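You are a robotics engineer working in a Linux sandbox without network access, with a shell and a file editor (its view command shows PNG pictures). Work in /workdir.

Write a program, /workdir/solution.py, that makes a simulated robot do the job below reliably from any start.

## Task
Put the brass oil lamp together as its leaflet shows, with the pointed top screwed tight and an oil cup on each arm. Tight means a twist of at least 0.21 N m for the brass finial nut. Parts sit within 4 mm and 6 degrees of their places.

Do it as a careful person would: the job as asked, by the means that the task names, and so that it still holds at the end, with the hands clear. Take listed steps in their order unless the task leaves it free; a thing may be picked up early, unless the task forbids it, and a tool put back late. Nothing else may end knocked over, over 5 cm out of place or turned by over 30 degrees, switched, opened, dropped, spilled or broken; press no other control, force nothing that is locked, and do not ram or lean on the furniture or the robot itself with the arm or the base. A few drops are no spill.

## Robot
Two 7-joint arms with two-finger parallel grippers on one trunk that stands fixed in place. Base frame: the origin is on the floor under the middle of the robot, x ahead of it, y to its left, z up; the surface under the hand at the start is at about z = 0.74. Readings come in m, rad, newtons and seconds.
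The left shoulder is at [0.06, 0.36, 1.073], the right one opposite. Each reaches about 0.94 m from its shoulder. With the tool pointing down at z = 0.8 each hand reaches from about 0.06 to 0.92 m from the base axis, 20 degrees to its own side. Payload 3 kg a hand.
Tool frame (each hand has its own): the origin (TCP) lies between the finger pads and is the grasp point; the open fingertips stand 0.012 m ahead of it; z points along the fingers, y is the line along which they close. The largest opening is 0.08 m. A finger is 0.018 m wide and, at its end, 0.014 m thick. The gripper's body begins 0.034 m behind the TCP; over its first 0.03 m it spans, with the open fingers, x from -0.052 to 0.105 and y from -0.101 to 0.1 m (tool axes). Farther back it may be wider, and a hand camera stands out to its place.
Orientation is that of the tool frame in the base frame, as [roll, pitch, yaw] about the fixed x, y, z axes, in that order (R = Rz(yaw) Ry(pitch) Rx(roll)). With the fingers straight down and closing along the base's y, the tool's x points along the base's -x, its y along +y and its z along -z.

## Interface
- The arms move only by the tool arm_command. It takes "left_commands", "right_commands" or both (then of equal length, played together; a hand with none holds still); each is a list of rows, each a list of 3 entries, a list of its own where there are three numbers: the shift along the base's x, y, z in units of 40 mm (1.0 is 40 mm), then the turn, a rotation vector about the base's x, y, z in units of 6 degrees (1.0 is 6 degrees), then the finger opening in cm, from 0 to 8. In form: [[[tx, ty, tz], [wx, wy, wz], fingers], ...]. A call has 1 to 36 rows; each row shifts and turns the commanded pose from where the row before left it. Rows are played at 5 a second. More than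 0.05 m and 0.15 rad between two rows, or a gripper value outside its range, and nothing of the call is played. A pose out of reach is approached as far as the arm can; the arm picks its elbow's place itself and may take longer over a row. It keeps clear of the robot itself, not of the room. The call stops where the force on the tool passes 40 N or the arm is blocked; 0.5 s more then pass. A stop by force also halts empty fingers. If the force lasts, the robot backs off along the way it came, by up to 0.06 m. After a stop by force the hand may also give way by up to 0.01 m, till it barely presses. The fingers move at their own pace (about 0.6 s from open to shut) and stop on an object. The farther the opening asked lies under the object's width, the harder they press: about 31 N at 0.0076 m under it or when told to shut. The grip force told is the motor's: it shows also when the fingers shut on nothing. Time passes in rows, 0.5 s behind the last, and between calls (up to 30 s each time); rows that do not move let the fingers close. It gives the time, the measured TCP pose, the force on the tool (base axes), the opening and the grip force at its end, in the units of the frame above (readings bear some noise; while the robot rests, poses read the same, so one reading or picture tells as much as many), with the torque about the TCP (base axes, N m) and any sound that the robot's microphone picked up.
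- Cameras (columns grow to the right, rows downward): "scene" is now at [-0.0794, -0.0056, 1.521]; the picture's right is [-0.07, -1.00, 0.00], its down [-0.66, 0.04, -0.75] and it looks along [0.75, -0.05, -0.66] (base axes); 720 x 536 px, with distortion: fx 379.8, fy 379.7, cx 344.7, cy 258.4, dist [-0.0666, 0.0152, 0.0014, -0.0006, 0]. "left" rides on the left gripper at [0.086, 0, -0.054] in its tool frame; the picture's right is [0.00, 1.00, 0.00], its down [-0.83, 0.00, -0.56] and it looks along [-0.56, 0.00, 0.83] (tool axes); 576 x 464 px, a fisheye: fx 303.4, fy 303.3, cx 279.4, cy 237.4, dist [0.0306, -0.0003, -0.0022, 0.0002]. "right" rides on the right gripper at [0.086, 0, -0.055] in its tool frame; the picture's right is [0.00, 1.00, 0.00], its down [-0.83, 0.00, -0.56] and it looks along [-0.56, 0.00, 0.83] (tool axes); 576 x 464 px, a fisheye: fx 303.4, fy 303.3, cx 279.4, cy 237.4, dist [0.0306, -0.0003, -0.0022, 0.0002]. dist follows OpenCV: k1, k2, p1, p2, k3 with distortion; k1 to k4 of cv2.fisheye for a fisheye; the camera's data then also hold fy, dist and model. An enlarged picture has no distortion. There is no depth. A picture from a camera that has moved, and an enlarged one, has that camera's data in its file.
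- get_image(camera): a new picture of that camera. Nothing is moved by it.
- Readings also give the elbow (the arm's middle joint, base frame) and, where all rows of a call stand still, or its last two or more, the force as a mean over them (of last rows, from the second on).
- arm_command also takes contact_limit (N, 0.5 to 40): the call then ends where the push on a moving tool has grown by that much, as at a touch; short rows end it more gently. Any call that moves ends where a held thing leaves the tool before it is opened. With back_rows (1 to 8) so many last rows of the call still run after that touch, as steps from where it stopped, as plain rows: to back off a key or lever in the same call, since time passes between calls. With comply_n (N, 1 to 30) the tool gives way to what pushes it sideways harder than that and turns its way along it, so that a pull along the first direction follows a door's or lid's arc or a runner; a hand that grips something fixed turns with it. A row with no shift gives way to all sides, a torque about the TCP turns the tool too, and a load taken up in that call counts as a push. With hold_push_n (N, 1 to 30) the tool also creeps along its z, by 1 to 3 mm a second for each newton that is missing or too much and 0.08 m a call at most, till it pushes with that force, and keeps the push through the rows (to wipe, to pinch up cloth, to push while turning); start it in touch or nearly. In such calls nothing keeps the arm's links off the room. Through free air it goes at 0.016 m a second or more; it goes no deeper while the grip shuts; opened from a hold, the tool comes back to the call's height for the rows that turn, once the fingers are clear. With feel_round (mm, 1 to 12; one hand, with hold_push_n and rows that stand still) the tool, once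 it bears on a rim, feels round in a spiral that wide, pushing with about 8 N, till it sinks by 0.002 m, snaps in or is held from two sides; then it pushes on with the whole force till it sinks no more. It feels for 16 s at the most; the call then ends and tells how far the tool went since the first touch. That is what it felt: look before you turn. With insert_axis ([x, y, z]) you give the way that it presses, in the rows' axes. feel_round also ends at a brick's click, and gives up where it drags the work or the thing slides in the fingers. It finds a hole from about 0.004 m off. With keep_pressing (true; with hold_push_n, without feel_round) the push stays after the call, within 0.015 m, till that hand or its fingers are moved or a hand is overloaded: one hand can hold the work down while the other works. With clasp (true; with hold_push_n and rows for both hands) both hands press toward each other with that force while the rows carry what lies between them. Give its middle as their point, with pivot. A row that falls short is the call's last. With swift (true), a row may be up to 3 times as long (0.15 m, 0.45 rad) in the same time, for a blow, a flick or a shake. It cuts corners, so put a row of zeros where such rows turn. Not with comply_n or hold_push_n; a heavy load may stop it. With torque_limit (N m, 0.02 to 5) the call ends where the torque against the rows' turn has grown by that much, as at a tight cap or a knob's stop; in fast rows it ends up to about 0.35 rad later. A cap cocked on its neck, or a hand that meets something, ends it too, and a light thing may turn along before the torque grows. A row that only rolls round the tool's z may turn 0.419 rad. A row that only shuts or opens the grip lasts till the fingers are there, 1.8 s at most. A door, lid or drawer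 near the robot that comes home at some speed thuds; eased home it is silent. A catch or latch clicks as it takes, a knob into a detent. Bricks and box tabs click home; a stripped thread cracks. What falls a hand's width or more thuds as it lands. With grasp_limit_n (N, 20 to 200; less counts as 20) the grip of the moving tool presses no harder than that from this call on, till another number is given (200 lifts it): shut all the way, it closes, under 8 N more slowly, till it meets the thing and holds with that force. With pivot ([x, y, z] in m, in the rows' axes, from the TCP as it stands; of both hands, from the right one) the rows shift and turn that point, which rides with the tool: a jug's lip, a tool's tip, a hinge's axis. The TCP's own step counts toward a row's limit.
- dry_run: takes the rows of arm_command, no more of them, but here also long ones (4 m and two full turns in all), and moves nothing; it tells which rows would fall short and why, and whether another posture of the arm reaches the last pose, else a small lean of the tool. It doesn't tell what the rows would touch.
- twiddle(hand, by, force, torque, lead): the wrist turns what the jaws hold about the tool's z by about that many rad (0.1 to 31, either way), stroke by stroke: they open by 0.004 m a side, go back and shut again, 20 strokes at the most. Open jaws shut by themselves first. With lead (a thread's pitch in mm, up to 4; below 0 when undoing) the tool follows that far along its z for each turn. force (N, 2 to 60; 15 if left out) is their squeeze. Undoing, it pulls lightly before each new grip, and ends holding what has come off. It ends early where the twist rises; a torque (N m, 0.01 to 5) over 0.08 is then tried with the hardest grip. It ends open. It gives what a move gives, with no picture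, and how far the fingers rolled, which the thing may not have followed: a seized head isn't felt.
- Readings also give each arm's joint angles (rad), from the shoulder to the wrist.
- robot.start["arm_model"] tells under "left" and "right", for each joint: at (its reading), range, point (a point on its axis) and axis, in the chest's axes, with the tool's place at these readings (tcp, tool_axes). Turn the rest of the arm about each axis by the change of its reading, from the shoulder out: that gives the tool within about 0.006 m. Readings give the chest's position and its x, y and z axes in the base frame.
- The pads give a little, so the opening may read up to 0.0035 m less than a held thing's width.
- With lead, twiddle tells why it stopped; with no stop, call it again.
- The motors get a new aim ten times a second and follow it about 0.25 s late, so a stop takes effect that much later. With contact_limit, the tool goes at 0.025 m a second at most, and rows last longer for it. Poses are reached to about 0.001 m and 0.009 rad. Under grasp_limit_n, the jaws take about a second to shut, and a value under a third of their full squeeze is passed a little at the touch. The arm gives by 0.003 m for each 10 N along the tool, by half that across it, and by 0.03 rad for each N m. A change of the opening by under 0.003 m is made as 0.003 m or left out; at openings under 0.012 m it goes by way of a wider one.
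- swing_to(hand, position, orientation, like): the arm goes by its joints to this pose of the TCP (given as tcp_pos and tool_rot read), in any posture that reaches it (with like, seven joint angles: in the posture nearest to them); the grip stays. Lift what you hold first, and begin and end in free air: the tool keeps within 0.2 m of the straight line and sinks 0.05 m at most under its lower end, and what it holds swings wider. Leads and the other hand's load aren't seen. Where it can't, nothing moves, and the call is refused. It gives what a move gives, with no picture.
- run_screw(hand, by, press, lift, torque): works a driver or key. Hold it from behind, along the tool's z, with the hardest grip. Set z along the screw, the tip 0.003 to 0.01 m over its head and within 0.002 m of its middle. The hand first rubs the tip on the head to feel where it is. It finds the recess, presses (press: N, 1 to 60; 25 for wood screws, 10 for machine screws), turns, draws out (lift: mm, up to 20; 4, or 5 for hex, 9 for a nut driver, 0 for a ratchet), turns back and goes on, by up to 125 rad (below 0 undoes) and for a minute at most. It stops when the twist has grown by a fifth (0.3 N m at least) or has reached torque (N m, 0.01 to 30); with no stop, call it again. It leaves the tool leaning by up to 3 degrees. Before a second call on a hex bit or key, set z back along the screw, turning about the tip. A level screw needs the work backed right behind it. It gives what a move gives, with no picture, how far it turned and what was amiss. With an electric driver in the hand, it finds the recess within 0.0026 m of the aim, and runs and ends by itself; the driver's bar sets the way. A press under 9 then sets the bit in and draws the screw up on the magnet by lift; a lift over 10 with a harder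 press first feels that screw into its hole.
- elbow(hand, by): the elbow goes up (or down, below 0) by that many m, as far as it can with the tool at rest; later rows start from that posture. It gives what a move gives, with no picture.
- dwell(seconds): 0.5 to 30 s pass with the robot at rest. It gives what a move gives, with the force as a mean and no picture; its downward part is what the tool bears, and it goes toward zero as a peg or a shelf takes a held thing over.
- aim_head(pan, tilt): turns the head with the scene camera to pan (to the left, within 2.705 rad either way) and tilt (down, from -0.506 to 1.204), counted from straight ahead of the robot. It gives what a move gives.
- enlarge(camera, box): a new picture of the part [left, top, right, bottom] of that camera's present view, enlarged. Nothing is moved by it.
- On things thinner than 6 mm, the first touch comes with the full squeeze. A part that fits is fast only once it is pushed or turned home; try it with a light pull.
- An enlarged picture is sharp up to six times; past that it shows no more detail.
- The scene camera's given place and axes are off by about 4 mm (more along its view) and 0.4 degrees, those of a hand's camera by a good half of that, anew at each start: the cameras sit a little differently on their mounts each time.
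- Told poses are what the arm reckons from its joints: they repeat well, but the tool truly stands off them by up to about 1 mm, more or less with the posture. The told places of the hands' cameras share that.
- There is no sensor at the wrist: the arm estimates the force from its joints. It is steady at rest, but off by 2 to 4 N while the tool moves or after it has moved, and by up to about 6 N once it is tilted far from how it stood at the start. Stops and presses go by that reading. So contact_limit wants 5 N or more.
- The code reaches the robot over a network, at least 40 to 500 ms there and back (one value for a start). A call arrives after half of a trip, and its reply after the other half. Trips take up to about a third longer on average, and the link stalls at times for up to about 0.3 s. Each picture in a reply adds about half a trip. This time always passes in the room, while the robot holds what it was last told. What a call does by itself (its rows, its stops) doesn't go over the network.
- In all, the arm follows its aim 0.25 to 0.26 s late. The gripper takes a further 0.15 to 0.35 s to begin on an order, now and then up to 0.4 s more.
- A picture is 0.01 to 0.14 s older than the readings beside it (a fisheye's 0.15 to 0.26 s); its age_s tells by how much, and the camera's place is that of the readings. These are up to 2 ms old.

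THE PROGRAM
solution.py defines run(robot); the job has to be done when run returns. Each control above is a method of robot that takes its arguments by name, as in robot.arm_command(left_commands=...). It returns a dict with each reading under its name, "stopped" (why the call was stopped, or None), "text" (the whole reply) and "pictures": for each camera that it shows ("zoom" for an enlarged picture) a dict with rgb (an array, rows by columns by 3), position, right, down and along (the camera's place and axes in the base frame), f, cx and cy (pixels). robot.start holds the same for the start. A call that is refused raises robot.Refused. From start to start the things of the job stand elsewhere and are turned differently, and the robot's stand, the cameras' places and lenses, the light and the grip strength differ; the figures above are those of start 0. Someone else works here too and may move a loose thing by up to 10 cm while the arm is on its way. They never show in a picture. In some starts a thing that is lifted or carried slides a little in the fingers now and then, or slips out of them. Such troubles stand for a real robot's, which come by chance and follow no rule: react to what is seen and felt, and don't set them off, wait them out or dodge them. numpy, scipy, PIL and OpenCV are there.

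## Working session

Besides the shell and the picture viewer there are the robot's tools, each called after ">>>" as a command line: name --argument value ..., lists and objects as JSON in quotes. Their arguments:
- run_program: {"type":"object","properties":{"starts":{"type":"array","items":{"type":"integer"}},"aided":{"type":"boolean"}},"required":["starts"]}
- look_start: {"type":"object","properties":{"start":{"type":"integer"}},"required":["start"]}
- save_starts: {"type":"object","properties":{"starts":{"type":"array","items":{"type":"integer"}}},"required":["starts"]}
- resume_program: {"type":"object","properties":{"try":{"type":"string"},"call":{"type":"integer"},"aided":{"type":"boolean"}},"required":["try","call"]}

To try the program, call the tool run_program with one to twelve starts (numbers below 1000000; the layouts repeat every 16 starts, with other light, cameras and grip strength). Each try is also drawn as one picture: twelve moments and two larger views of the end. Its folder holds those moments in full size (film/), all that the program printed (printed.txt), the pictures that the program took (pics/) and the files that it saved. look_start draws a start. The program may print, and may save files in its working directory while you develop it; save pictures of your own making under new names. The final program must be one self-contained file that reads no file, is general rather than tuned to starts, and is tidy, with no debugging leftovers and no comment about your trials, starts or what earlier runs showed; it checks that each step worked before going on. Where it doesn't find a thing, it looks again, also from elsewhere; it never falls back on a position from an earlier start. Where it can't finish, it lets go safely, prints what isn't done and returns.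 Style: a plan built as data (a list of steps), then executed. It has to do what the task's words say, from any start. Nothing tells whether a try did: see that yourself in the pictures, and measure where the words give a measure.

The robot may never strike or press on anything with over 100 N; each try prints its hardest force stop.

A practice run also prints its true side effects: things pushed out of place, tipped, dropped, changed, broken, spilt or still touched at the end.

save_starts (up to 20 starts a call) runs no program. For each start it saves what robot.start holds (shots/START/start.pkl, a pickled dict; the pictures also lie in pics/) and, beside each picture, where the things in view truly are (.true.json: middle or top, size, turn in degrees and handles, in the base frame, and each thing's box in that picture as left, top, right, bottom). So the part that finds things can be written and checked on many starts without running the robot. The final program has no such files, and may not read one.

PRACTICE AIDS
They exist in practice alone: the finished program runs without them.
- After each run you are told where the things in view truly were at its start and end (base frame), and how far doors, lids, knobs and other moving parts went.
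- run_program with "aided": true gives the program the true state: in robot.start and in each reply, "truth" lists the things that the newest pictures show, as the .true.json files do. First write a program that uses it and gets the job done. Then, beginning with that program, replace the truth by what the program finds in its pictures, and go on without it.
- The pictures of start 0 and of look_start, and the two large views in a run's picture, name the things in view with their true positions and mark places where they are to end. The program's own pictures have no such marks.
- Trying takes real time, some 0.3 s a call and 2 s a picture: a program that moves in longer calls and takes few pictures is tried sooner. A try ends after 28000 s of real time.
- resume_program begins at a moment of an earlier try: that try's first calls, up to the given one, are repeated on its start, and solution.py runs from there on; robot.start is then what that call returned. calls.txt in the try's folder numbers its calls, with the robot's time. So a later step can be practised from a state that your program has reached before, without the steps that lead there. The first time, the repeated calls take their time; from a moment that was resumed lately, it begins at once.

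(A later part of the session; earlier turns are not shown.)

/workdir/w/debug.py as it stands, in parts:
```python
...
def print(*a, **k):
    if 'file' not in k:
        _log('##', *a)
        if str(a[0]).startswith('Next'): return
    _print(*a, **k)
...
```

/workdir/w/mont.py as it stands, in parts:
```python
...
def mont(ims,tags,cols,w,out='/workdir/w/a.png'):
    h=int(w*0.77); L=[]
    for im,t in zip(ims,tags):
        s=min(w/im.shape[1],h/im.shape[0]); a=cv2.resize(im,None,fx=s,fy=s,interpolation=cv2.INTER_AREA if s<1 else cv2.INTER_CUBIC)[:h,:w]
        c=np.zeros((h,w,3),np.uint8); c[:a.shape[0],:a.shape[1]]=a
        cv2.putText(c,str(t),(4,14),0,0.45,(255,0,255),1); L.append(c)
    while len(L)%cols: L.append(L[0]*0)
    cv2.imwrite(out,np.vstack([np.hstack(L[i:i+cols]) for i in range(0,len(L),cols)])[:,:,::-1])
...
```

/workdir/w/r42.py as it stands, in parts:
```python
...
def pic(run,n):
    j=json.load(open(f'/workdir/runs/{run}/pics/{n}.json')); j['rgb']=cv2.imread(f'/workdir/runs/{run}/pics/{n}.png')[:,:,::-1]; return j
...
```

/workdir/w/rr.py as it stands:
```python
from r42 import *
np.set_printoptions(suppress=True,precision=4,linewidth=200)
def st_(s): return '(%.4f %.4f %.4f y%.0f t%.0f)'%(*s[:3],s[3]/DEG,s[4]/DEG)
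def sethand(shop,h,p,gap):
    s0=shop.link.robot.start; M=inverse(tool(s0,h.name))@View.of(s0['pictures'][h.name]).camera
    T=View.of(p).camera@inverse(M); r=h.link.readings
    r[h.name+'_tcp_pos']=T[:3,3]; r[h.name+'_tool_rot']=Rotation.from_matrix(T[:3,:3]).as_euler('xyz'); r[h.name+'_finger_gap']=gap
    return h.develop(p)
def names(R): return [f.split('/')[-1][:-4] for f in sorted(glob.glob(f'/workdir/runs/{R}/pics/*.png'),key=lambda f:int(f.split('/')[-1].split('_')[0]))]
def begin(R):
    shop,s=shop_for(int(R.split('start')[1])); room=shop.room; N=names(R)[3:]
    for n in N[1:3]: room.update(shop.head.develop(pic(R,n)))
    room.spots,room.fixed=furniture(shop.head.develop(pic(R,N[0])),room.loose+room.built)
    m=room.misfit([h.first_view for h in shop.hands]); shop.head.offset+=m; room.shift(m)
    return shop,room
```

View /workdir/w/a.png

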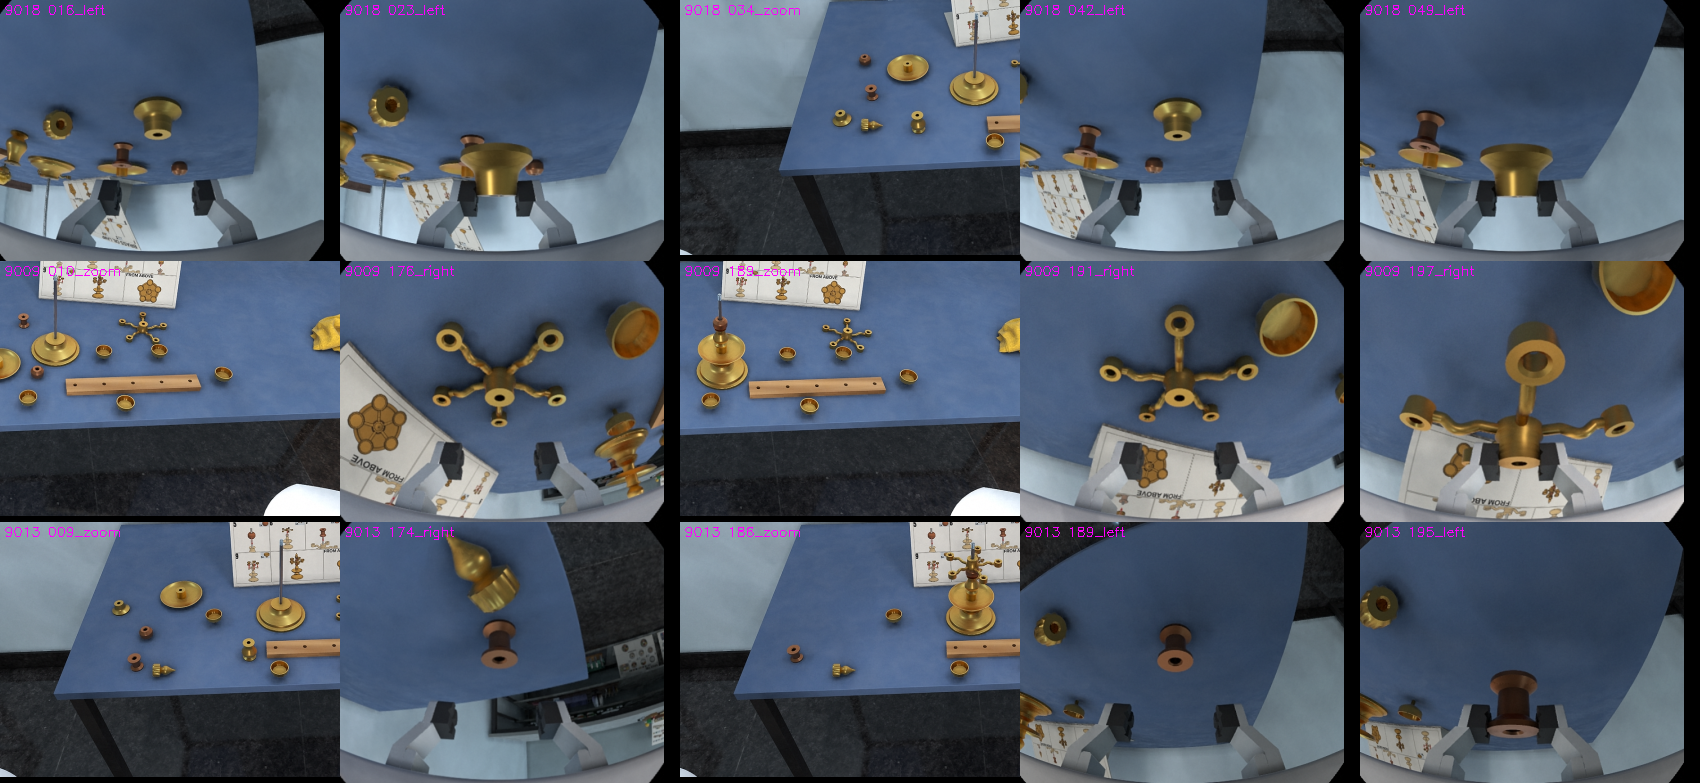

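>>> run_program --starts '[9020,9021,9022,9023,9024,9025,9026,9027,9036,9037,9038,9039]'

```text
start 9020: the program ran to its end; ended at 391 s after 139 calls; force stops 0; side effects: none; picture: runs/055_start9020/film.png
truly, at the start (base frame, m): brass lamp foot middle [0.735, -0.005, 0.859], turned 179.0 degrees; brass bell collar middle [0.591, 0.066, 0.753], turned -140.0 degrees; brass drip dish middle [0.819, 0.167, 0.753], turned 89.0 degrees; brass vase stem middle [0.623, 0.162, 0.765], turned -149.0 degrees; copper ball bead middle [0.868, 0.274, 0.753], turned 55.0 degrees; five-armed brass bracket middle [0.757, -0.261, 0.752], turned -34.0 degrees; copper reel stem middle [0.729, 0.211, 0.756], turned 88.0 degrees; brass oil cup middle [0.712, 0.108, 0.755], turned 96.0 degrees; brass oil cup middle [0.542, -0.264, 0.755], turned 167.0 degrees; brass oil cup middle [0.553, -0.2, 0.755], turned -175.0 degrees; brass oil cup middle [0.616, -0.24, 0.758], turned 180.0 degrees; brass oil cup middle [0.846, -0.067, 0.755], turned -8.0 degrees; brass finial nut middle [0.551, 0.226, 0.752], turned -169.0 degrees; drilled cup rail middle [0.617, -0.168, 0.747], turned -90.0 degrees; oil lamp leaflet middle [1.005, -0.124, 0.873], turned -89.0 degrees
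truly, at the end (base frame, m): brass lamp foot middle [0.739, -0.083, 0.859], turned 180.0 degrees; brass bell collar middle [0.739, -0.082, 0.795], turned -126.0 degrees; brass drip dish middle [0.739, -0.083, 0.821], turned 114.0 degrees; brass vase stem middle [0.739, -0.084, 0.859], turned -140.0 degrees; copper ball bead middle [0.976, 0.241, 0.753], turned 136.0 degrees; five-armed brass bracket middle [0.757, -0.261, 0.752], turned -34.0 degrees; copper reel stem middle [0.729, 0.211, 0.756], turned 88.0 degrees; brass oil cup middle [0.712, 0.108, 0.755], turned 96.0 degrees; brass oil cup middle [0.542, -0.264, 0.755], turned 167.0 degrees; brass oil cup middle [0.553, -0.2, 0.755], turned -175.0 degrees; brass oil cup middle [0.616, -0.24, 0.758], turned 180.0 degrees; brass oil cup middle [0.846, -0.067, 0.755], turned -8.0 degrees; brass finial nut middle [0.551, 0.226, 0.752], turned -169.0 degrees
Next: find the lamp's foot.
Next: put the bell collar on the rod.
Next: put the drip dish on the rod.
Next: put the vase stem on the rod.
Next: put the ball bead on the rod.
Setback: the ball bead slipped out of the fingers.
Next: put the ball bead on the rod.
Setback: the ball bead is out of reach.
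Next: put the ball bead on the rod.
Setback: the ball bead is out of reach.
Next: put the ball bead on the rod.
Setback: the ball bead is out of reach.
Next: put the ball bead on the rod.
Setback: the ball bead is out of reach.
Next: put the ball bead on the rod.
Setback: the ball bead is out of reach.
Not done: put the ball bead on the rod; draw the lamp within easy reach; put the bracket on the rod; put the reel stem on the rod; put the finial on the rod; screw the finial tight; put oil cup 1 on its arm; put oil cup 2 on its arm; put oil cup 3 on its arm; put oil cup 4 on its arm; put oil cup 5 on its arm; stand back and check the lamp.

start 9021: the program ran to its end; ended at 1023 s after 362 calls; force stops 0; side effects: none; picture: runs/055_start9021/film.png
truly, at the start (base frame, m): brass lamp foot middle [0.776, -0.076, 0.859], turned 92.0 degrees; brass bell collar middle [0.643, -0.019, 0.753], turned -49.0 degrees; brass drip dish middle [0.87, 0.144, 0.753], turned 110.0 degrees; brass vase stem middle [0.578, 0.204, 0.765], turned 60.0 degrees; copper ball bead middle [0.716, 0.164, 0.753], turned 142.0 degrees; five-armed brass bracket middle [0.758, -0.252, 0.752], turned -70.0 degrees; copper reel stem middle [0.867, 0.301, 0.756], turned 92.0 degrees; brass oil cup middle [0.591, 0.06, 0.755], turned -1.0 degrees; brass oil cup middle [0.567, -0.021, 0.755], turned -158.0 degrees; brass oil cup middle [0.62, -0.262, 0.758], turned 177.0 degrees; brass oil cup middle [0.537, -0.317, 0.755], turned -45.0 degrees; brass oil cup middle [0.74, -0.386, 0.755], turned 64.0 degrees; brass finial nut middle [0.691, 0.284, 0.752], turned 146.0 degrees; drilled cup rail middle [0.62, -0.262, 0.747], turned -93.0 degrees
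truly, at the end (base frame, m): brass lamp foot middle [0.713, -0.038, 0.859], turned 91.0 degrees; brass bell collar middle [0.713, -0.038, 0.795], turned 8.0 degrees; brass drip dish middle [0.713, -0.039, 0.821], turned 87.0 degrees; brass vase stem middle [0.712, -0.038, 0.859], turned 52.0 degrees; copper ball bead middle [0.713, -0.038, 0.897], turned 117.0 degrees; five-armed brass bracket middle [0.72, -0.039, 0.922], turned -96.0 degrees; copper reel stem middle [0.713, -0.038, 0.95], turned 38.0 degrees; brass oil cup middle [0.668, 0.004, 0.926], turned 14.0 degrees; brass oil cup middle [0.66, -0.069, 0.926], turned -158.0 degrees; brass oil cup middle [0.726, -0.099, 0.926], turned -169.0 degrees; brass oil cup middle [0.739, 0.018, 0.926], turned -61.0 degrees; brass oil cup middle [0.775, -0.045, 0.926], turned 64.0 degrees; brass finial nut middle [0.713, -0.038, 0.992], turned 95.0 degrees
Next: find the lamp's foot.
Next: put the bell collar on the rod.
Next: put the drip dish on the rod.
Next: put the vase stem on the rod.
Next: put the ball bead on the rod.
Next: draw the lamp within easy reach.
Next: put the bracket on the rod.
Next: put the reel stem on the rod.
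Next: put the finial on the rod.
Next: screw the finial tight.
Next: put oil cup 1 on its arm.
Next: put oil cup 2 on its arm.
Next: put oil cup 3 on its arm.
Next: put oil cup 4 on its arm.
Next: put oil cup 5 on its arm.
Setback: the cup does not go into its socket.
Next: put oil cup 5 on its arm.
Next: stand back and check the lamp.
The lamp is assembled.

start 9022: the program ran to its end; ended at 959 s after 339 calls; force stops 0; side effects: none; picture: runs/055_start9022/film.png
truly, at the start (base frame, m): brass lamp foot middle [0.781, -0.106, 0.859], turned 90.0 degrees; brass bell collar middle [0.674, 0.254, 0.753], turned 117.0 degrees; brass drip dish middle [0.655, 0.083, 0.753], turned 87.0 degrees; brass vase stem middle [0.786, 0.007, 0.765], turned -15.0 degrees; copper ball bead middle [0.843, 0.156, 0.753], turned 11.0 degrees; five-armed brass bracket middle [0.744, -0.308, 0.752], turned -95.0 degrees; copper reel stem middle [0.681, -0.158, 0.756], turned 78.0 degrees; brass oil cup middle [0.674, -0.085, 0.755], turned -6.0 degrees; brass oil cup middle [0.604, -0.095, 0.755], turned 74.0 degrees; brass oil cup middle [0.56, -0.281, 0.755], turned -5.0 degrees; brass oil cup middle [0.546, -0.431, 0.755], turned 53.0 degrees; brass oil cup middle [0.793, -0.434, 0.755], turned -160.0 degrees; brass finial nut middle [0.748, 0.237, 0.752], turned 137.0 degrees; drilled cup rail middle [0.62, -0.331, 0.747], turned -90.0 degrees
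truly, at the end (base frame, m): brass lamp foot middle [0.666, 0.043, 0.859], turned 97.0 degrees; brass bell collar middle [0.666, 0.043, 0.795], turned 119.0 degrees; brass drip dish middle [0.667, 0.043, 0.821], turned 90.0 degrees; brass vase stem middle [0.666, 0.044, 0.859], turned 7.0 degrees; copper ball bead middle [0.666, 0.044, 0.897], turned 19.0 degrees; five-armed brass bracket middle [0.664, 0.049, 0.922], turned 23.0 degrees; copper reel stem middle [0.667, 0.044, 0.95], turned 77.0 degrees; brass oil cup middle [0.713, 0.084, 0.926], turned 38.0 degrees; brass oil cup middle [0.605, 0.038, 0.926], turned 29.0 degrees; brass oil cup middle [0.72, 0.011, 0.926], turned -5.0 degrees; brass oil cup middle [0.642, 0.1, 0.926], turned 114.0 degrees; brass oil cup middle [0.652, -0.017, 0.926], turned -102.0 degrees; brass finial nut middle [0.666, 0.043, 0.992], turned 87.0 degrees
Next: find the lamp's foot.
Next: put the bell collar on the rod.
Next: put the drip dish on the rod.
Next: put the vase stem on the rod.
Next: put the ball bead on the rod.
Setback: the ball bead slipped out of the fingers.
Next: put the ball bead on the rod.
Next: draw the lamp within easy reach.
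Next: put the bracket on the rod.
Next: put the reel stem on the rod.
Next: put the finial on the rod.
Next: screw the finial tight.
Next: put oil cup 1 on its arm.
Next: put oil cup 2 on its arm.
Next: put oil cup 3 on its arm.
Next: put oil cup 4 on its arm.
Next: put oil cup 5 on its arm.
Next: stand back and check the lamp.
The lamp is assembled.

start 9023: the program ran to its end; ended at 944 s after 334 calls; force stops 0; side effects: none; picture: runs/055_start9023/film.png
truly, at the start (base frame, m): brass lamp foot middle [0.744, -0.075, 0.859], turned 84.0 degrees; brass bell collar middle [0.686, 0.07, 0.753], turned 89.0 degrees; brass drip dish middle [0.891, 0.125, 0.753], turned -160.0 degrees; brass vase stem middle [0.591, 0.143, 0.765], turned 0.0 degrees; copper ball bead middle [0.724, 0.25, 0.753], turned -122.0 degrees; five-armed brass bracket middle [0.761, -0.342, 0.752], turned -173.0 degrees; copper reel stem middle [0.811, 0.284, 0.756], turned 12.0 degrees; brass oil cup middle [0.723, -0.194, 0.755], turned -158.0 degrees; brass oil cup middle [0.86, -0.228, 0.755], turned 175.0 degrees; brass oil cup middle [0.632, -0.224, 0.758], turned 179.0 degrees; brass oil cup middle [0.554, -0.085, 0.755], turned 27.0 degrees; brass oil cup middle [0.617, -0.441, 0.755], turned 86.0 degrees; brass finial nut middle [0.766, 0.089, 0.752], turned 117.0 degrees; drilled cup rail middle [0.632, -0.224, 0.747], turned -91.0 degrees
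truly, at the end (base frame, m): brass lamp foot middle [0.745, -0.075, 0.859], turned 83.0 degrees; brass bell collar middle [0.744, -0.075, 0.795], turned 160.0 degrees; brass drip dish middle [0.746, -0.075, 0.821], turned 142.0 degrees; brass vase stem middle [0.745, -0.075, 0.859], turned -15.0 degrees; copper ball bead middle [0.746, -0.075, 0.897], turned -153.0 degrees; five-armed brass bracket middle [0.746, -0.081, 0.922], turned -173.0 degrees; copper reel stem middle [0.745, -0.075, 0.95], turned -22.0 degrees; brass oil cup middle [0.776, -0.021, 0.926], turned 22.0 degrees; brass oil cup middle [0.806, -0.087, 0.926], turned -124.0 degrees; brass oil cup middle [0.69, -0.101, 0.926], turned 119.0 degrees; brass oil cup middle [0.703, -0.03, 0.926], turned 12.0 degrees; brass oil cup middle [0.753, -0.137, 0.926], turned 102.0 degrees; brass finial nut middle [0.745, -0.075, 0.992], turned 14.0 degrees
Next: find the lamp's foot.
Next: put the bell collar on the rod.
Next: put the drip dish on the rod.
Next: put the vase stem on the rod.
Next: put the ball bead on the rod.
Next: draw the lamp within easy reach.
Next: put the bracket on the rod.
Next: put the reel stem on the rod.
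Next: put the finial on the rod.
Next: screw the finial tight.
Next: put oil cup 1 on its arm.
Next: put oil cup 2 on its arm.
Next: put oil cup 3 on its arm.
Next: put oil cup 4 on its arm.
Next: put oil cup 5 on its arm.
Next: stand back and check the lamp.
The lamp is assembled.

start 9024: the program ran to its end; ended at 1048 s after 327 calls; force stops 0; side effects: none; picture: runs/055_start9024/film.png
truly, at the start (base frame, m): brass lamp foot middle [0.765, -0.045, 0.859], turned 180.0 degrees; brass bell collar middle [0.699, 0.067, 0.753], turned 27.0 degrees; brass drip dish middle [0.831, 0.131, 0.753], turned -160.0 degrees; brass vase stem middle [0.592, 0.187, 0.765], turned -59.0 degrees; copper ball bead middle [0.859, 0.305, 0.753], turned -3.0 degrees; five-armed brass bracket middle [0.775, -0.241, 0.752], turned -25.0 degrees; copper reel stem middle [0.549, 0.253, 0.756], turned 105.0 degrees; brass oil cup middle [0.61, -0.002, 0.755], turned -160.0 degrees; brass oil cup middle [0.555, -0.342, 0.755], turned 90.0 degrees; brass oil cup middle [0.549, -0.122, 0.755], turned 147.0 degrees; brass oil cup middle [0.616, -0.492, 0.755], turned -25.0 degrees; brass oil cup middle [0.729, -0.399, 0.755], turned 37.0 degrees; brass finial nut middle [0.562, 0.326, 0.752], turned 144.0 degrees; drilled cup rail middle [0.62, -0.231, 0.747], turned -90.0 degrees
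truly, at the end (base frame, m): brass lamp foot middle [0.692, 0.111, 0.859], turned 176.0 degrees; brass drip dish middle [0.692, 0.11, 0.821], turned 173.0 degrees; brass vase stem middle [0.692, 0.111, 0.859], turned -71.0 degrees; copper ball bead middle [0.692, 0.111, 0.897], turned -26.0 degrees; five-armed brass bracket middle [0.693, 0.118, 0.922], turned -13.0 degrees; copper reel stem middle [0.692, 0.111, 0.95], turned 95.0 degrees; brass oil cup middle [0.753, 0.116, 0.926], turned 50.0 degrees; brass oil cup middle [0.716, 0.054, 0.926], turned -165.0 degrees; brass oil cup middle [0.707, 0.171, 0.926], turned 177.0 degrees; brass oil cup middle [0.645, 0.071, 0.926], turned 34.0 degrees; brass oil cup middle [0.64, 0.143, 0.926], turned 142.0 degrees; brass finial nut middle [0.692, 0.111, 0.992], turned -27.0 degrees
Next: find the lamp's foot.
Next: put the bell collar on the rod.
Next: put the drip dish on the rod.
Next: put the vase stem on the rod.
Next: put the ball bead on the rod.
Next: draw the lamp within easy reach.
Next: put the bracket on the rod.
Next: put the reel stem on the rod.
Next: put the finial on the rod.
Next: screw the finial tight.
Next: put oil cup 1 on its arm.
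Next: put oil cup 2 on its arm.
Next: put oil cup 3 on its arm.
Next: put oil cup 4 on its arm.
Next: put oil cup 5 on its arm.
Next: stand back and check the lamp.
The lamp is assembled.

start 9025: the program ran to its end; ended at 1019 s after 336 calls; force stops 0; side effects: none; picture: runs/055_start9025/film.png
truly, at the start (base frame, m): brass lamp foot middle [0.765, -0.045, 0.859], turned 180.0 degrees; brass bell collar middle [0.656, 0.246, 0.753], turned 101.0 degrees; brass drip dish middle [0.708, 0.106, 0.753], turned 173.0 degrees; brass vase stem middle [0.681, 0.317, 0.765], turned 48.0 degrees; copper ball bead middle [0.669, 0.005, 0.753], turned -92.0 degrees; five-armed brass bracket middle [0.837, -0.305, 0.752], turned -174.0 degrees; copper reel stem middle [0.875, 0.041, 0.756], turned -26.0 degrees; brass oil cup middle [0.573, 0.028, 0.755], turned -89.0 degrees; brass oil cup middle [0.725, -0.171, 0.755], turned -155.0 degrees; brass oil cup middle [0.721, -0.318, 0.755], turned 79.0 degrees; brass oil cup middle [0.546, -0.199, 0.755], turned -120.0 degrees; brass oil cup middle [0.628, -0.459, 0.755], turned -153.0 degrees; brass finial nut middle [0.82, 0.222, 0.752], turned 78.0 degrees; drilled cup rail middle [0.62, -0.231, 0.747], turned -90.0 degrees
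truly, at the end (base frame, m): brass lamp foot middle [0.742, -0.095, 0.859], turned 176.0 degrees; brass bell collar middle [0.743, -0.095, 0.795], turned 72.0 degrees; brass drip dish middle [0.742, -0.095, 0.821], turned 139.0 degrees; brass vase stem middle [0.742, -0.096, 0.859], turned 8.0 degrees; copper ball bead middle [0.742, -0.096, 0.897], turned -107.0 degrees; five-armed brass bracket middle [0.743, -0.102, 0.922], turned -175.0 degrees; copper reel stem middle [0.742, -0.095, 0.95], turned -41.0 degrees; brass oil cup middle [0.685, -0.12, 0.926], turned -119.0 degrees; brass oil cup middle [0.803, -0.11, 0.926], turned 146.0 degrees; brass oil cup middle [0.775, -0.042, 0.926], turned 154.0 degrees; brass oil cup middle [0.749, -0.158, 0.926], turned -45.0 degrees; brass oil cup middle [0.702, -0.05, 0.926], turned -123.0 degrees; brass finial nut middle [0.742, -0.095, 0.992], turned 20.0 degrees
Next: find the lamp's foot.
Next: put the bell collar on the rod.
Next: put the drip dish on the rod.
Next: put the vase stem on the rod.
Next: put the ball bead on the rod.
Next: draw the lamp within easy reach.
Next: put the bracket on the rod.
Next: put the reel stem on the rod.
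Next: put the finial on the rod.
Next: screw the finial tight.
Next: put oil cup 1 on its arm.
Next: put oil cup 2 on its arm.
Next: put oil cup 3 on its arm.
Next: put oil cup 4 on its arm.
Next: put oil cup 5 on its arm.
Next: stand back and check the lamp.
The lamp is assembled.

start 9026: the program ran to its end; ended at 899 s after 315 calls; force stops 0; side effects: none; picture: runs/055_start9026/film.png
truly, at the start (base frame, m): brass lamp foot middle [0.793, -0.156, 0.859], turned 135.0 degrees; brass bell collar middle [0.413, 0.009, 0.753], turned 126.0 degrees; brass drip dish middle [0.747, 0.081, 0.753], turned 55.0 degrees; brass vase stem middle [0.502, -0.103, 0.765], turned 166.0 degrees; copper ball bead middle [0.628, -0.185, 0.753], turned -16.0 degrees; five-armed brass bracket middle [0.918, -0.284, 0.752], turned 64.0 degrees; copper reel stem middle [0.604, -0.086, 0.756], turned 130.0 degrees; brass oil cup middle [0.78, -0.426, 0.755], turned -119.0 degrees; brass oil cup middle [0.686, -0.365, 0.755], turned 15.0 degrees; brass oil cup middle [0.814, -0.361, 0.758], turned -135.0 degrees; brass oil cup middle [0.648, -0.298, 0.755], turned -70.0 degrees; brass oil cup middle [0.838, -0.481, 0.755], turned 16.0 degrees; brass finial nut middle [0.638, 0.232, 0.752], turned 135.0 degrees; drilled cup rail middle [0.814, -0.361, 0.747], turned -45.0 degrees
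truly, at the end (base frame, m): brass lamp foot middle [0.719, -0.117, 0.859], turned 137.0 degrees; brass bell collar middle [0.72, -0.116, 0.795], turned 115.0 degrees; brass drip dish middle [0.72, -0.117, 0.821], turned 55.0 degrees; brass vase stem middle [0.719, -0.116, 0.859], turned -159.0 degrees; copper ball bead middle [0.719, -0.116, 0.897], turned -39.0 degrees; five-armed brass bracket middle [0.716, -0.112, 0.922], turned 40.0 degrees; copper reel stem middle [0.719, -0.117, 0.95], turned 115.0 degrees; brass oil cup middle [0.724, -0.178, 0.926], turned 151.0 degrees; brass oil cup middle [0.753, -0.064, 0.926], turned 75.0 degrees; brass oil cup middle [0.68, -0.069, 0.926], turned -150.0 degrees; brass oil cup middle [0.78, -0.132, 0.926], turned -86.0 degrees; brass oil cup middle [0.662, -0.14, 0.926], turned 31.0 degrees; brass finial nut middle [0.719, -0.117, 0.992], turned 105.0 degrees
Next: find the lamp's foot.
Next: put the bell collar on the rod.
Next: put the drip dish on the rod.
Next: put the vase stem on the rod.
Next: put the ball bead on the rod.
Next: draw the lamp within easy reach.
Next: put the bracket on the rod.
Next: put the reel stem on the rod.
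Next: put the finial on the rod.
Next: screw the finial tight.
Next: put oil cup 1 on its arm.
Next: put oil cup 2 on its arm.
Next: put oil cup 3 on its arm.
Next: put oil cup 4 on its arm.
Next: put oil cup 5 on its arm.
Next: stand back and check the lamp.
The lamp is assembled.

start 9027: the program ran to its end; ended at 983 s after 366 calls; force stops 0; side effects: none; picture: runs/055_start9027/film.png
truly, at the start (base frame, m): brass lamp foot middle [0.794, -0.062, 0.859], turned -174.0 degrees; brass bell collar middle [0.551, -0.005, 0.753], turned 16.0 degrees; brass drip dish middle [0.782, 0.113, 0.753], turned 60.0 degrees; brass vase stem middle [0.653, 0.259, 0.765], turned -46.0 degrees; copper ball bead middle [0.786, 0.25, 0.753], turned -13.0 degrees; five-armed brass bracket middle [0.845, -0.272, 0.752], turned 101.0 degrees; copper reel stem middle [0.622, 0.117, 0.756], turned 163.0 degrees; brass oil cup middle [0.556, -0.111, 0.755], turned -98.0 degrees; brass oil cup middle [0.669, -0.462, 0.755], turned 86.0 degrees; brass oil cup middle [0.631, 0.014, 0.755], turned 28.0 degrees; brass oil cup middle [0.553, -0.386, 0.755], turned -87.0 degrees; brass oil cup middle [0.548, -0.18, 0.755], turned 60.0 degrees; brass finial nut middle [0.654, 0.186, 0.752], turned 176.0 degrees; drilled cup rail middle [0.62, -0.231, 0.747], turned -90.0 degrees
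truly, at the end (base frame, m): brass lamp foot middle [0.754, -0.122, 0.859], turned -176.0 degrees; brass bell collar middle [0.754, -0.121, 0.795], turned -35.0 degrees; brass drip dish middle [0.754, -0.121, 0.821], turned 68.0 degrees; brass vase stem middle [0.754, -0.122, 0.859], turned -69.0 degrees; copper ball bead middle [0.754, -0.122, 0.897], turned -24.0 degrees; five-armed brass bracket middle [0.749, -0.118, 0.922], turned 52.0 degrees; copper reel stem middle [0.754, -0.122, 0.95], turned 173.0 degrees; brass oil cup middle [0.702, -0.156, 0.926], turned -107.0 degrees; brass oil cup middle [0.775, -0.064, 0.926], turned -139.0 degrees; brass oil cup middle [0.816, -0.124, 0.926], turned -17.0 degrees; brass oil cup middle [0.705, -0.083, 0.926], turned -101.0 degrees; brass oil cup middle [0.771, -0.181, 0.926], turned 150.0 degrees; brass finial nut middle [0.754, -0.122, 0.992], turned 125.0 degrees
Next: find the lamp's foot.
Next: put the bell collar on the rod.
Next: put the drip dish on the rod.
Next: put the vase stem on the rod.
Next: put the ball bead on the rod.
Setback: the ball bead slipped out of the fingers.
Next: put the ball bead on the rod.
Next: draw the lamp within easy reach.
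Next: put the bracket on the rod.
Next: put the reel stem on the rod.
Next: put the finial on the rod.
Next: screw the finial tight.
Next: put oil cup 1 on its arm.
Next: put oil cup 2 on its arm.
Next: put oil cup 3 on its arm.
Next: put oil cup 4 on its arm.
Next: put oil cup 5 on its arm.
Next: stand back and check the lamp.
The lamp is assembled.

start 9036: the program ran to its end; ended at 1103 s after 382 calls; force stops 0; side effects: none; picture: runs/055_start9036/film.png
truly, at the start (base frame, m): brass lamp foot middle [0.735, -0.005, 0.859], turned 179.0 degrees; brass bell collar middle [0.591, 0.066, 0.753], turned -140.0 degrees; brass drip dish middle [0.819, 0.167, 0.753], turned 89.0 degrees; brass vase stem middle [0.623, 0.162, 0.765], turned -149.0 degrees; copper ball bead middle [0.868, 0.274, 0.753], turned 55.0 degrees; five-armed brass bracket middle [0.757, -0.261, 0.752], turned -34.0 degrees; copper reel stem middle [0.729, 0.211, 0.756], turned 88.0 degrees; brass oil cup middle [0.712, 0.108, 0.755], turned 96.0 degrees; brass oil cup middle [0.542, -0.264, 0.755], turned 167.0 degrees; brass oil cup middle [0.553, -0.2, 0.755], turned -175.0 degrees; brass oil cup middle [0.616, -0.24, 0.758], turned 180.0 degrees; brass oil cup middle [0.846, -0.067, 0.755], turned -8.0 degrees; brass finial nut middle [0.551, 0.226, 0.752], turned -169.0 degrees; drilled cup rail middle [0.617, -0.168, 0.747], turned -90.0 degrees
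truly, at the end (base frame, m): brass lamp foot middle [0.742, -0.09, 0.859], turned 179.0 degrees; brass bell collar middle [0.742, -0.09, 0.795], turned -142.0 degrees; brass drip dish middle [0.742, -0.09, 0.821], turned 113.0 degrees; brass vase stem middle [0.742, -0.09, 0.859], turned -156.0 degrees; copper ball bead middle [0.742, -0.09, 0.897], turned 24.0 degrees; five-armed brass bracket middle [0.739, -0.085, 0.922], turned 36.0 degrees; copper reel stem middle [0.742, -0.09, 0.95], turned 84.0 degrees; brass oil cup middle [0.779, -0.04, 0.926], turned 36.0 degrees; brass oil cup middle [0.684, -0.11, 0.926], turned 167.0 degrees; brass oil cup middle [0.743, -0.152, 0.926], turned -175.0 degrees; brass oil cup middle [0.706, -0.04, 0.926], turned -120.0 degrees; brass oil cup middle [0.801, -0.109, 0.926], turned -37.0 degrees; brass finial nut middle [0.742, -0.09, 0.992], turned 135.0 degrees
Next: find the lamp's foot.
Next: put the bell collar on the rod.
Next: put the drip dish on the rod.
Next: put the vase stem on the rod.
Next: put the ball bead on the rod.
Next: draw the lamp within easy reach.
Next: put the bracket on the rod.
Next: put the reel stem on the rod.
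Next: put the finial on the rod.
Next: screw the finial tight.
Next: put oil cup 1 on its arm.
Next: put oil cup 2 on its arm.
Next: put oil cup 3 on its arm.
Next: put oil cup 4 on its arm.
Next: put oil cup 5 on its arm.
Next: stand back and check the lamp.
The lamp is assembled.

start 9037: the program ran to its end; ended at 980 s after 336 calls; force stops 0; side effects: none; picture: runs/055_start9037/film.png
truly, at the start (base frame, m): brass lamp foot middle [0.776, -0.076, 0.859], turned 92.0 degrees; brass bell collar middle [0.643, -0.019, 0.753], turned -49.0 degrees; brass drip dish middle [0.87, 0.144, 0.753], turned 110.0 degrees; brass vase stem middle [0.578, 0.204, 0.765], turned 60.0 degrees; copper ball bead middle [0.716, 0.164, 0.753], turned 142.0 degrees; five-armed brass bracket middle [0.758, -0.252, 0.752], turned -70.0 degrees; copper reel stem middle [0.867, 0.301, 0.756], turned 92.0 degrees; brass oil cup middle [0.591, 0.06, 0.755], turned -1.0 degrees; brass oil cup middle [0.567, -0.021, 0.755], turned -158.0 degrees; brass oil cup middle [0.62, -0.262, 0.758], turned 177.0 degrees; brass oil cup middle [0.537, -0.317, 0.755], turned -45.0 degrees; brass oil cup middle [0.74, -0.386, 0.755], turned 64.0 degrees; brass finial nut middle [0.691, 0.284, 0.752], turned 146.0 degrees; drilled cup rail middle [0.62, -0.262, 0.747], turned -93.0 degrees
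truly, at the end (base frame, m): brass lamp foot middle [0.734, -0.077, 0.859], turned 92.0 degrees; brass bell collar middle [0.734, -0.077, 0.795], turned 9.0 degrees; brass drip dish middle [0.734, -0.077, 0.821], turned 98.0 degrees; brass vase stem middle [0.733, -0.077, 0.859], turned 52.0 degrees; copper ball bead middle [0.733, -0.077, 0.897], turned 124.0 degrees; five-armed brass bracket middle [0.737, -0.071, 0.922], turned -35.0 degrees; copper reel stem middle [0.734, -0.076, 0.95], turned 83.0 degrees; brass oil cup middle [0.792, -0.094, 0.926], turned -76.0 degrees; brass oil cup middle [0.674, -0.097, 0.926], turned -174.0 degrees; brass oil cup middle [0.735, -0.139, 0.926], turned -154.0 degrees; brass oil cup middle [0.696, -0.028, 0.926], turned 30.0 degrees; brass oil cup middle [0.769, -0.026, 0.926], turned 78.0 degrees; brass finial nut middle [0.734, -0.077, 0.992], turned 139.0 degrees
Next: find the lamp's foot.
Next: put the bell collar on the rod.
Next: put the drip dish on the rod.
Next: put the vase stem on the rod.
Next: put the ball bead on the rod.
Next: draw the lamp within easy reach.
Next: put the bracket on the rod.
Next: put the reel stem on the rod.
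Next: put the finial on the rod.
Next: screw the finial tight.
Next: put oil cup 1 on its arm.
Next: put oil cup 2 on its arm.
Next: put oil cup 3 on its arm.
Next: put oil cup 4 on its arm.
Next: put oil cup 5 on its arm.
Next: stand back and check the lamp.
The lamp is assembled.

start 9038: the program ran to its end; ended at 1073 s after 410 calls; force stops 1, the hardest at 40 N; side effects: none; picture: runs/055_start9038/film.png
truly, at the start (base frame, m): brass lamp foot middle [0.781, -0.106, 0.859], turned 90.0 degrees; brass bell collar middle [0.674, 0.254, 0.753], turned 117.0 degrees; brass drip dish middle [0.655, 0.083, 0.753], turned 87.0 degrees; brass vase stem middle [0.786, 0.007, 0.765], turned -15.0 degrees; copper ball bead middle [0.843, 0.156, 0.753], turned 11.0 degrees; five-armed brass bracket middle [0.744, -0.308, 0.752], turned -95.0 degrees; copper reel stem middle [0.681, -0.158, 0.756], turned 78.0 degrees; brass oil cup middle [0.674, -0.085, 0.755], turned -6.0 degrees; brass oil cup middle [0.604, -0.095, 0.755], turned 74.0 degrees; brass oil cup middle [0.56, -0.281, 0.755], turned -5.0 degrees; brass oil cup middle [0.546, -0.431, 0.755], turned 53.0 degrees; brass oil cup middle [0.793, -0.434, 0.755], turned -160.0 degrees; brass finial nut middle [0.748, 0.237, 0.752], turned 137.0 degrees; drilled cup rail middle [0.62, -0.331, 0.747], turned -90.0 degrees
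truly, at the end (base frame, m): brass lamp foot middle [0.724, 0.085, 0.859], turned 94.0 degrees; brass bell collar middle [0.723, 0.086, 0.795], turned 104.0 degrees; brass drip dish middle [0.723, 0.086, 0.821], turned 57.0 degrees; brass vase stem middle [0.723, 0.086, 0.859], turned -8.0 degrees; copper ball bead middle [0.723, 0.086, 0.897], turned -29.0 degrees; five-armed brass bracket middle [0.73, 0.088, 0.922], turned -67.0 degrees; copper reel stem middle [0.724, 0.085, 0.95], turned 97.0 degrees; brass oil cup middle [0.674, -0.085, 0.755], turned -6.0 degrees; brass oil cup middle [0.604, -0.095, 0.755], turned 74.0 degrees; brass oil cup middle [0.56, -0.281, 0.755], turned -5.0 degrees; brass oil cup middle [0.567, -0.427, 0.753], turned -77.0 degrees; brass oil cup middle [0.764, 0.038, 0.926], turned -73.0 degrees; brass finial nut middle [0.724, 0.085, 0.992], turned -67.0 degrees
Next: find the lamp's foot.
Next: put the bell collar on the rod.
Next: put the drip dish on the rod.
Next: put the vase stem on the rod.
Next: put the ball bead on the rod.
Setback: the ball bead slipped out of the fingers.
Next: put the ball bead on the rod.
Next: draw the lamp within easy reach.
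Next: put the bracket on the rod.
Setback: the fingers did not get hold of the bracket.
Next: put the bracket on the rod.
Next: put the reel stem on the rod.
Next: put the finial on the rod.
Next: screw the finial tight.
Next: put oil cup 1 on its arm.
Next: put oil cup 2 on its arm.
Setback: the oil cup slipped out of the fingers.
Next: put oil cup 2 on its arm.
Setback: the fingers met something on their way to the oil cup.
Next: put oil cup 2 on its arm.
Setback: the fingers met something on their way to the oil cup.
Next: put oil cup 2 on its arm.
Setback: the fingers met something on their way to the oil cup.
Next: put oil cup 2 on its arm.
Setback: the fingers met something on their way to the oil cup.
Next: put oil cup 2 on its arm.
Setback: the fingers met something on their way to the oil cup.
Not done: put oil cup 2 on its arm; put oil cup 3 on its arm; put oil cup 4 on its arm; put oil cup 5 on its arm; stand back and check the lamp.

start 9039: the program ran to its end; ended at 966 s after 341 calls; force stops 0; side effects: none; picture: runs/055_start9039/film.png
truly, at the start (base frame, m): brass lamp foot middle [0.744, -0.075, 0.859], turned 84.0 degrees; brass bell collar middle [0.686, 0.07, 0.753], turned 89.0 degrees; brass drip dish middle [0.891, 0.125, 0.753], turned -160.0 degrees; brass vase stem middle [0.591, 0.143, 0.765], turned 0.0 degrees; copper ball bead middle [0.724, 0.25, 0.753], turned -122.0 degrees; five-armed brass bracket middle [0.761, -0.342, 0.752], turned -173.0 degrees; copper reel stem middle [0.811, 0.284, 0.756], turned 12.0 degrees; brass oil cup middle [0.723, -0.194, 0.755], turned -158.0 degrees; brass oil cup middle [0.86, -0.228, 0.755], turned 175.0 degrees; brass oil cup middle [0.632, -0.224, 0.758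], turned 179.0 degrees; brass oil cup middle [0.554, -0.085, 0.755], turned 27.0 degrees; brass oil cup middle [0.617, -0.441, 0.755], turned 86.0 degrees; brass finial nut middle [0.766, 0.089, 0.752], turned 117.0 degrees; drilled cup rail middle [0.632, -0.224, 0.747], turned -91.0 degrees
truly, at the end (base frame, m): brass lamp foot middle [0.745, -0.077, 0.859], turned 84.0 degrees; brass bell collar middle [0.745, -0.078, 0.795], turned 19.0 degrees; brass drip dish middle [0.745, -0.078, 0.821], turned 143.0 degrees; brass vase stem middle [0.746, -0.077, 0.859], turned -22.0 degrees; copper ball bead middle [0.745, -0.077, 0.897], turned -139.0 degrees; five-armed brass bracket middle [0.747, -0.083, 0.922], turned -173.0 degrees; copper reel stem middle [0.745, -0.078, 0.95], turned -21.0 degrees; brass oil cup middle [0.807, -0.089, 0.926], turned -94.0 degrees; brass oil cup middle [0.775, -0.022, 0.926], turned 52.0 degrees; brass oil cup middle [0.69, -0.104, 0.926], turned 119.0 degrees; brass oil cup middle [0.703, -0.032, 0.926], turned 28.0 degrees; brass oil cup middle [0.754, -0.139, 0.926], turned 86.0 degrees; brass finial nut middle [0.745, -0.077, 0.992], turned 102.0 degrees
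Next: find the lamp's foot.
Next: put the bell collar on the rod.
Next: put the drip dish on the rod.
Next: put the vase stem on the rod.
Next: put the ball bead on the rod.
Next: draw the lamp within easy reach.
Next: put the bracket on the rod.
Next: put the reel stem on the rod.
Next: put the finial on the rod.
Next: screw the finial tight.
Next: put oil cup 1 on its arm.
Next: put oil cup 2 on its arm.
Next: put oil cup 3 on its arm.
Next: put oil cup 4 on its arm.
Next: put oil cup 5 on its arm.
Next: stand back and check the lamp.
The lamp is assembled.
```

```bash
cd /workdir/w
python3 - <<'E'
from rr import *
R='055_start9038'; N=names(R); print(N[-42:])
M=[n for n in N[-42:] if 'right' in n or 'left' in n][-9:]+[N[-2] if 'zoom' in N[-2] else N[-1]]
mont([pic(R,n)['rgb'] for n in M],M,5,340)
E
```

```text
['306_right', '309_right', '314_right', '321_right', '323_right', '329_right', '332_right', '335_right', '338_right', '343_right', '349_left', '369_left', '374_right', '379_right', '384_right', '389_right', '392_right', '402_scene', '403_zoom', '404_zoom', '405_zoom', '407_right', '414_scene', '415_zoom', '416_zoom', '417_zoom', '419_right', '426_scene', '427_zoom', '428_zoom', '429_zoom', '431_right', '438_scene', '439_zoom', '440_zoom', '441_zoom', '443_right', '450_scene', '451_zoom', '452_zoom', '453_zoom', '455_right']
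```

View /workdir/w/a.png

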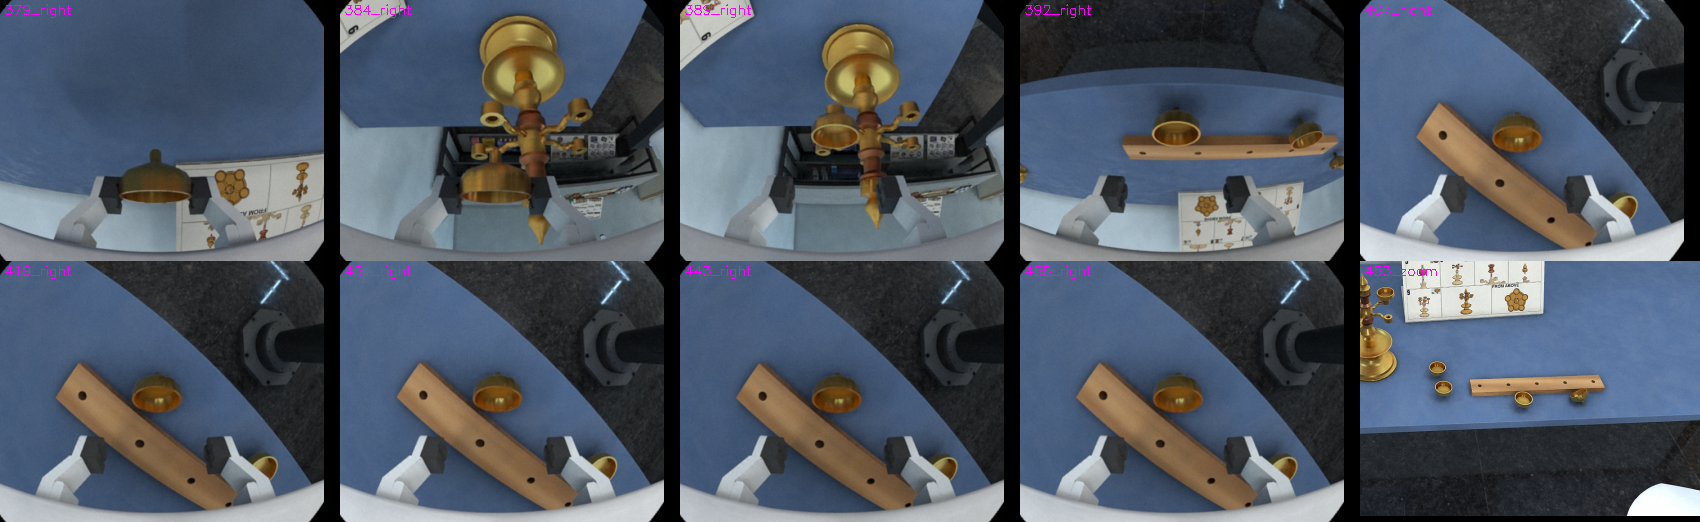

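>>> save_starts --starts '[9038,9020,9021,9022,9027,9014]'

```text
shots/9038: start.pkl, pics/000_scene.true.json, pics/000_right.true.json, pics/000_left.true.json
shots/9020: start.pkl, pics/000_scene.true.json, pics/000_right.true.json, pics/000_left.true.json
shots/9021: start.pkl, pics/000_scene.true.json, pics/000_right.true.json, pics/000_left.true.json
shots/9022: start.pkl, pics/000_scene.true.json, pics/000_right.true.json, pics/000_left.true.json
shots/9027: start.pkl, pics/000_scene.true.json, pics/000_right.true.json, pics/000_left.true.json
shots/9014: start.pkl, pics/000_scene.true.json, pics/000_right.true.json, pics/000_left.true.json
```

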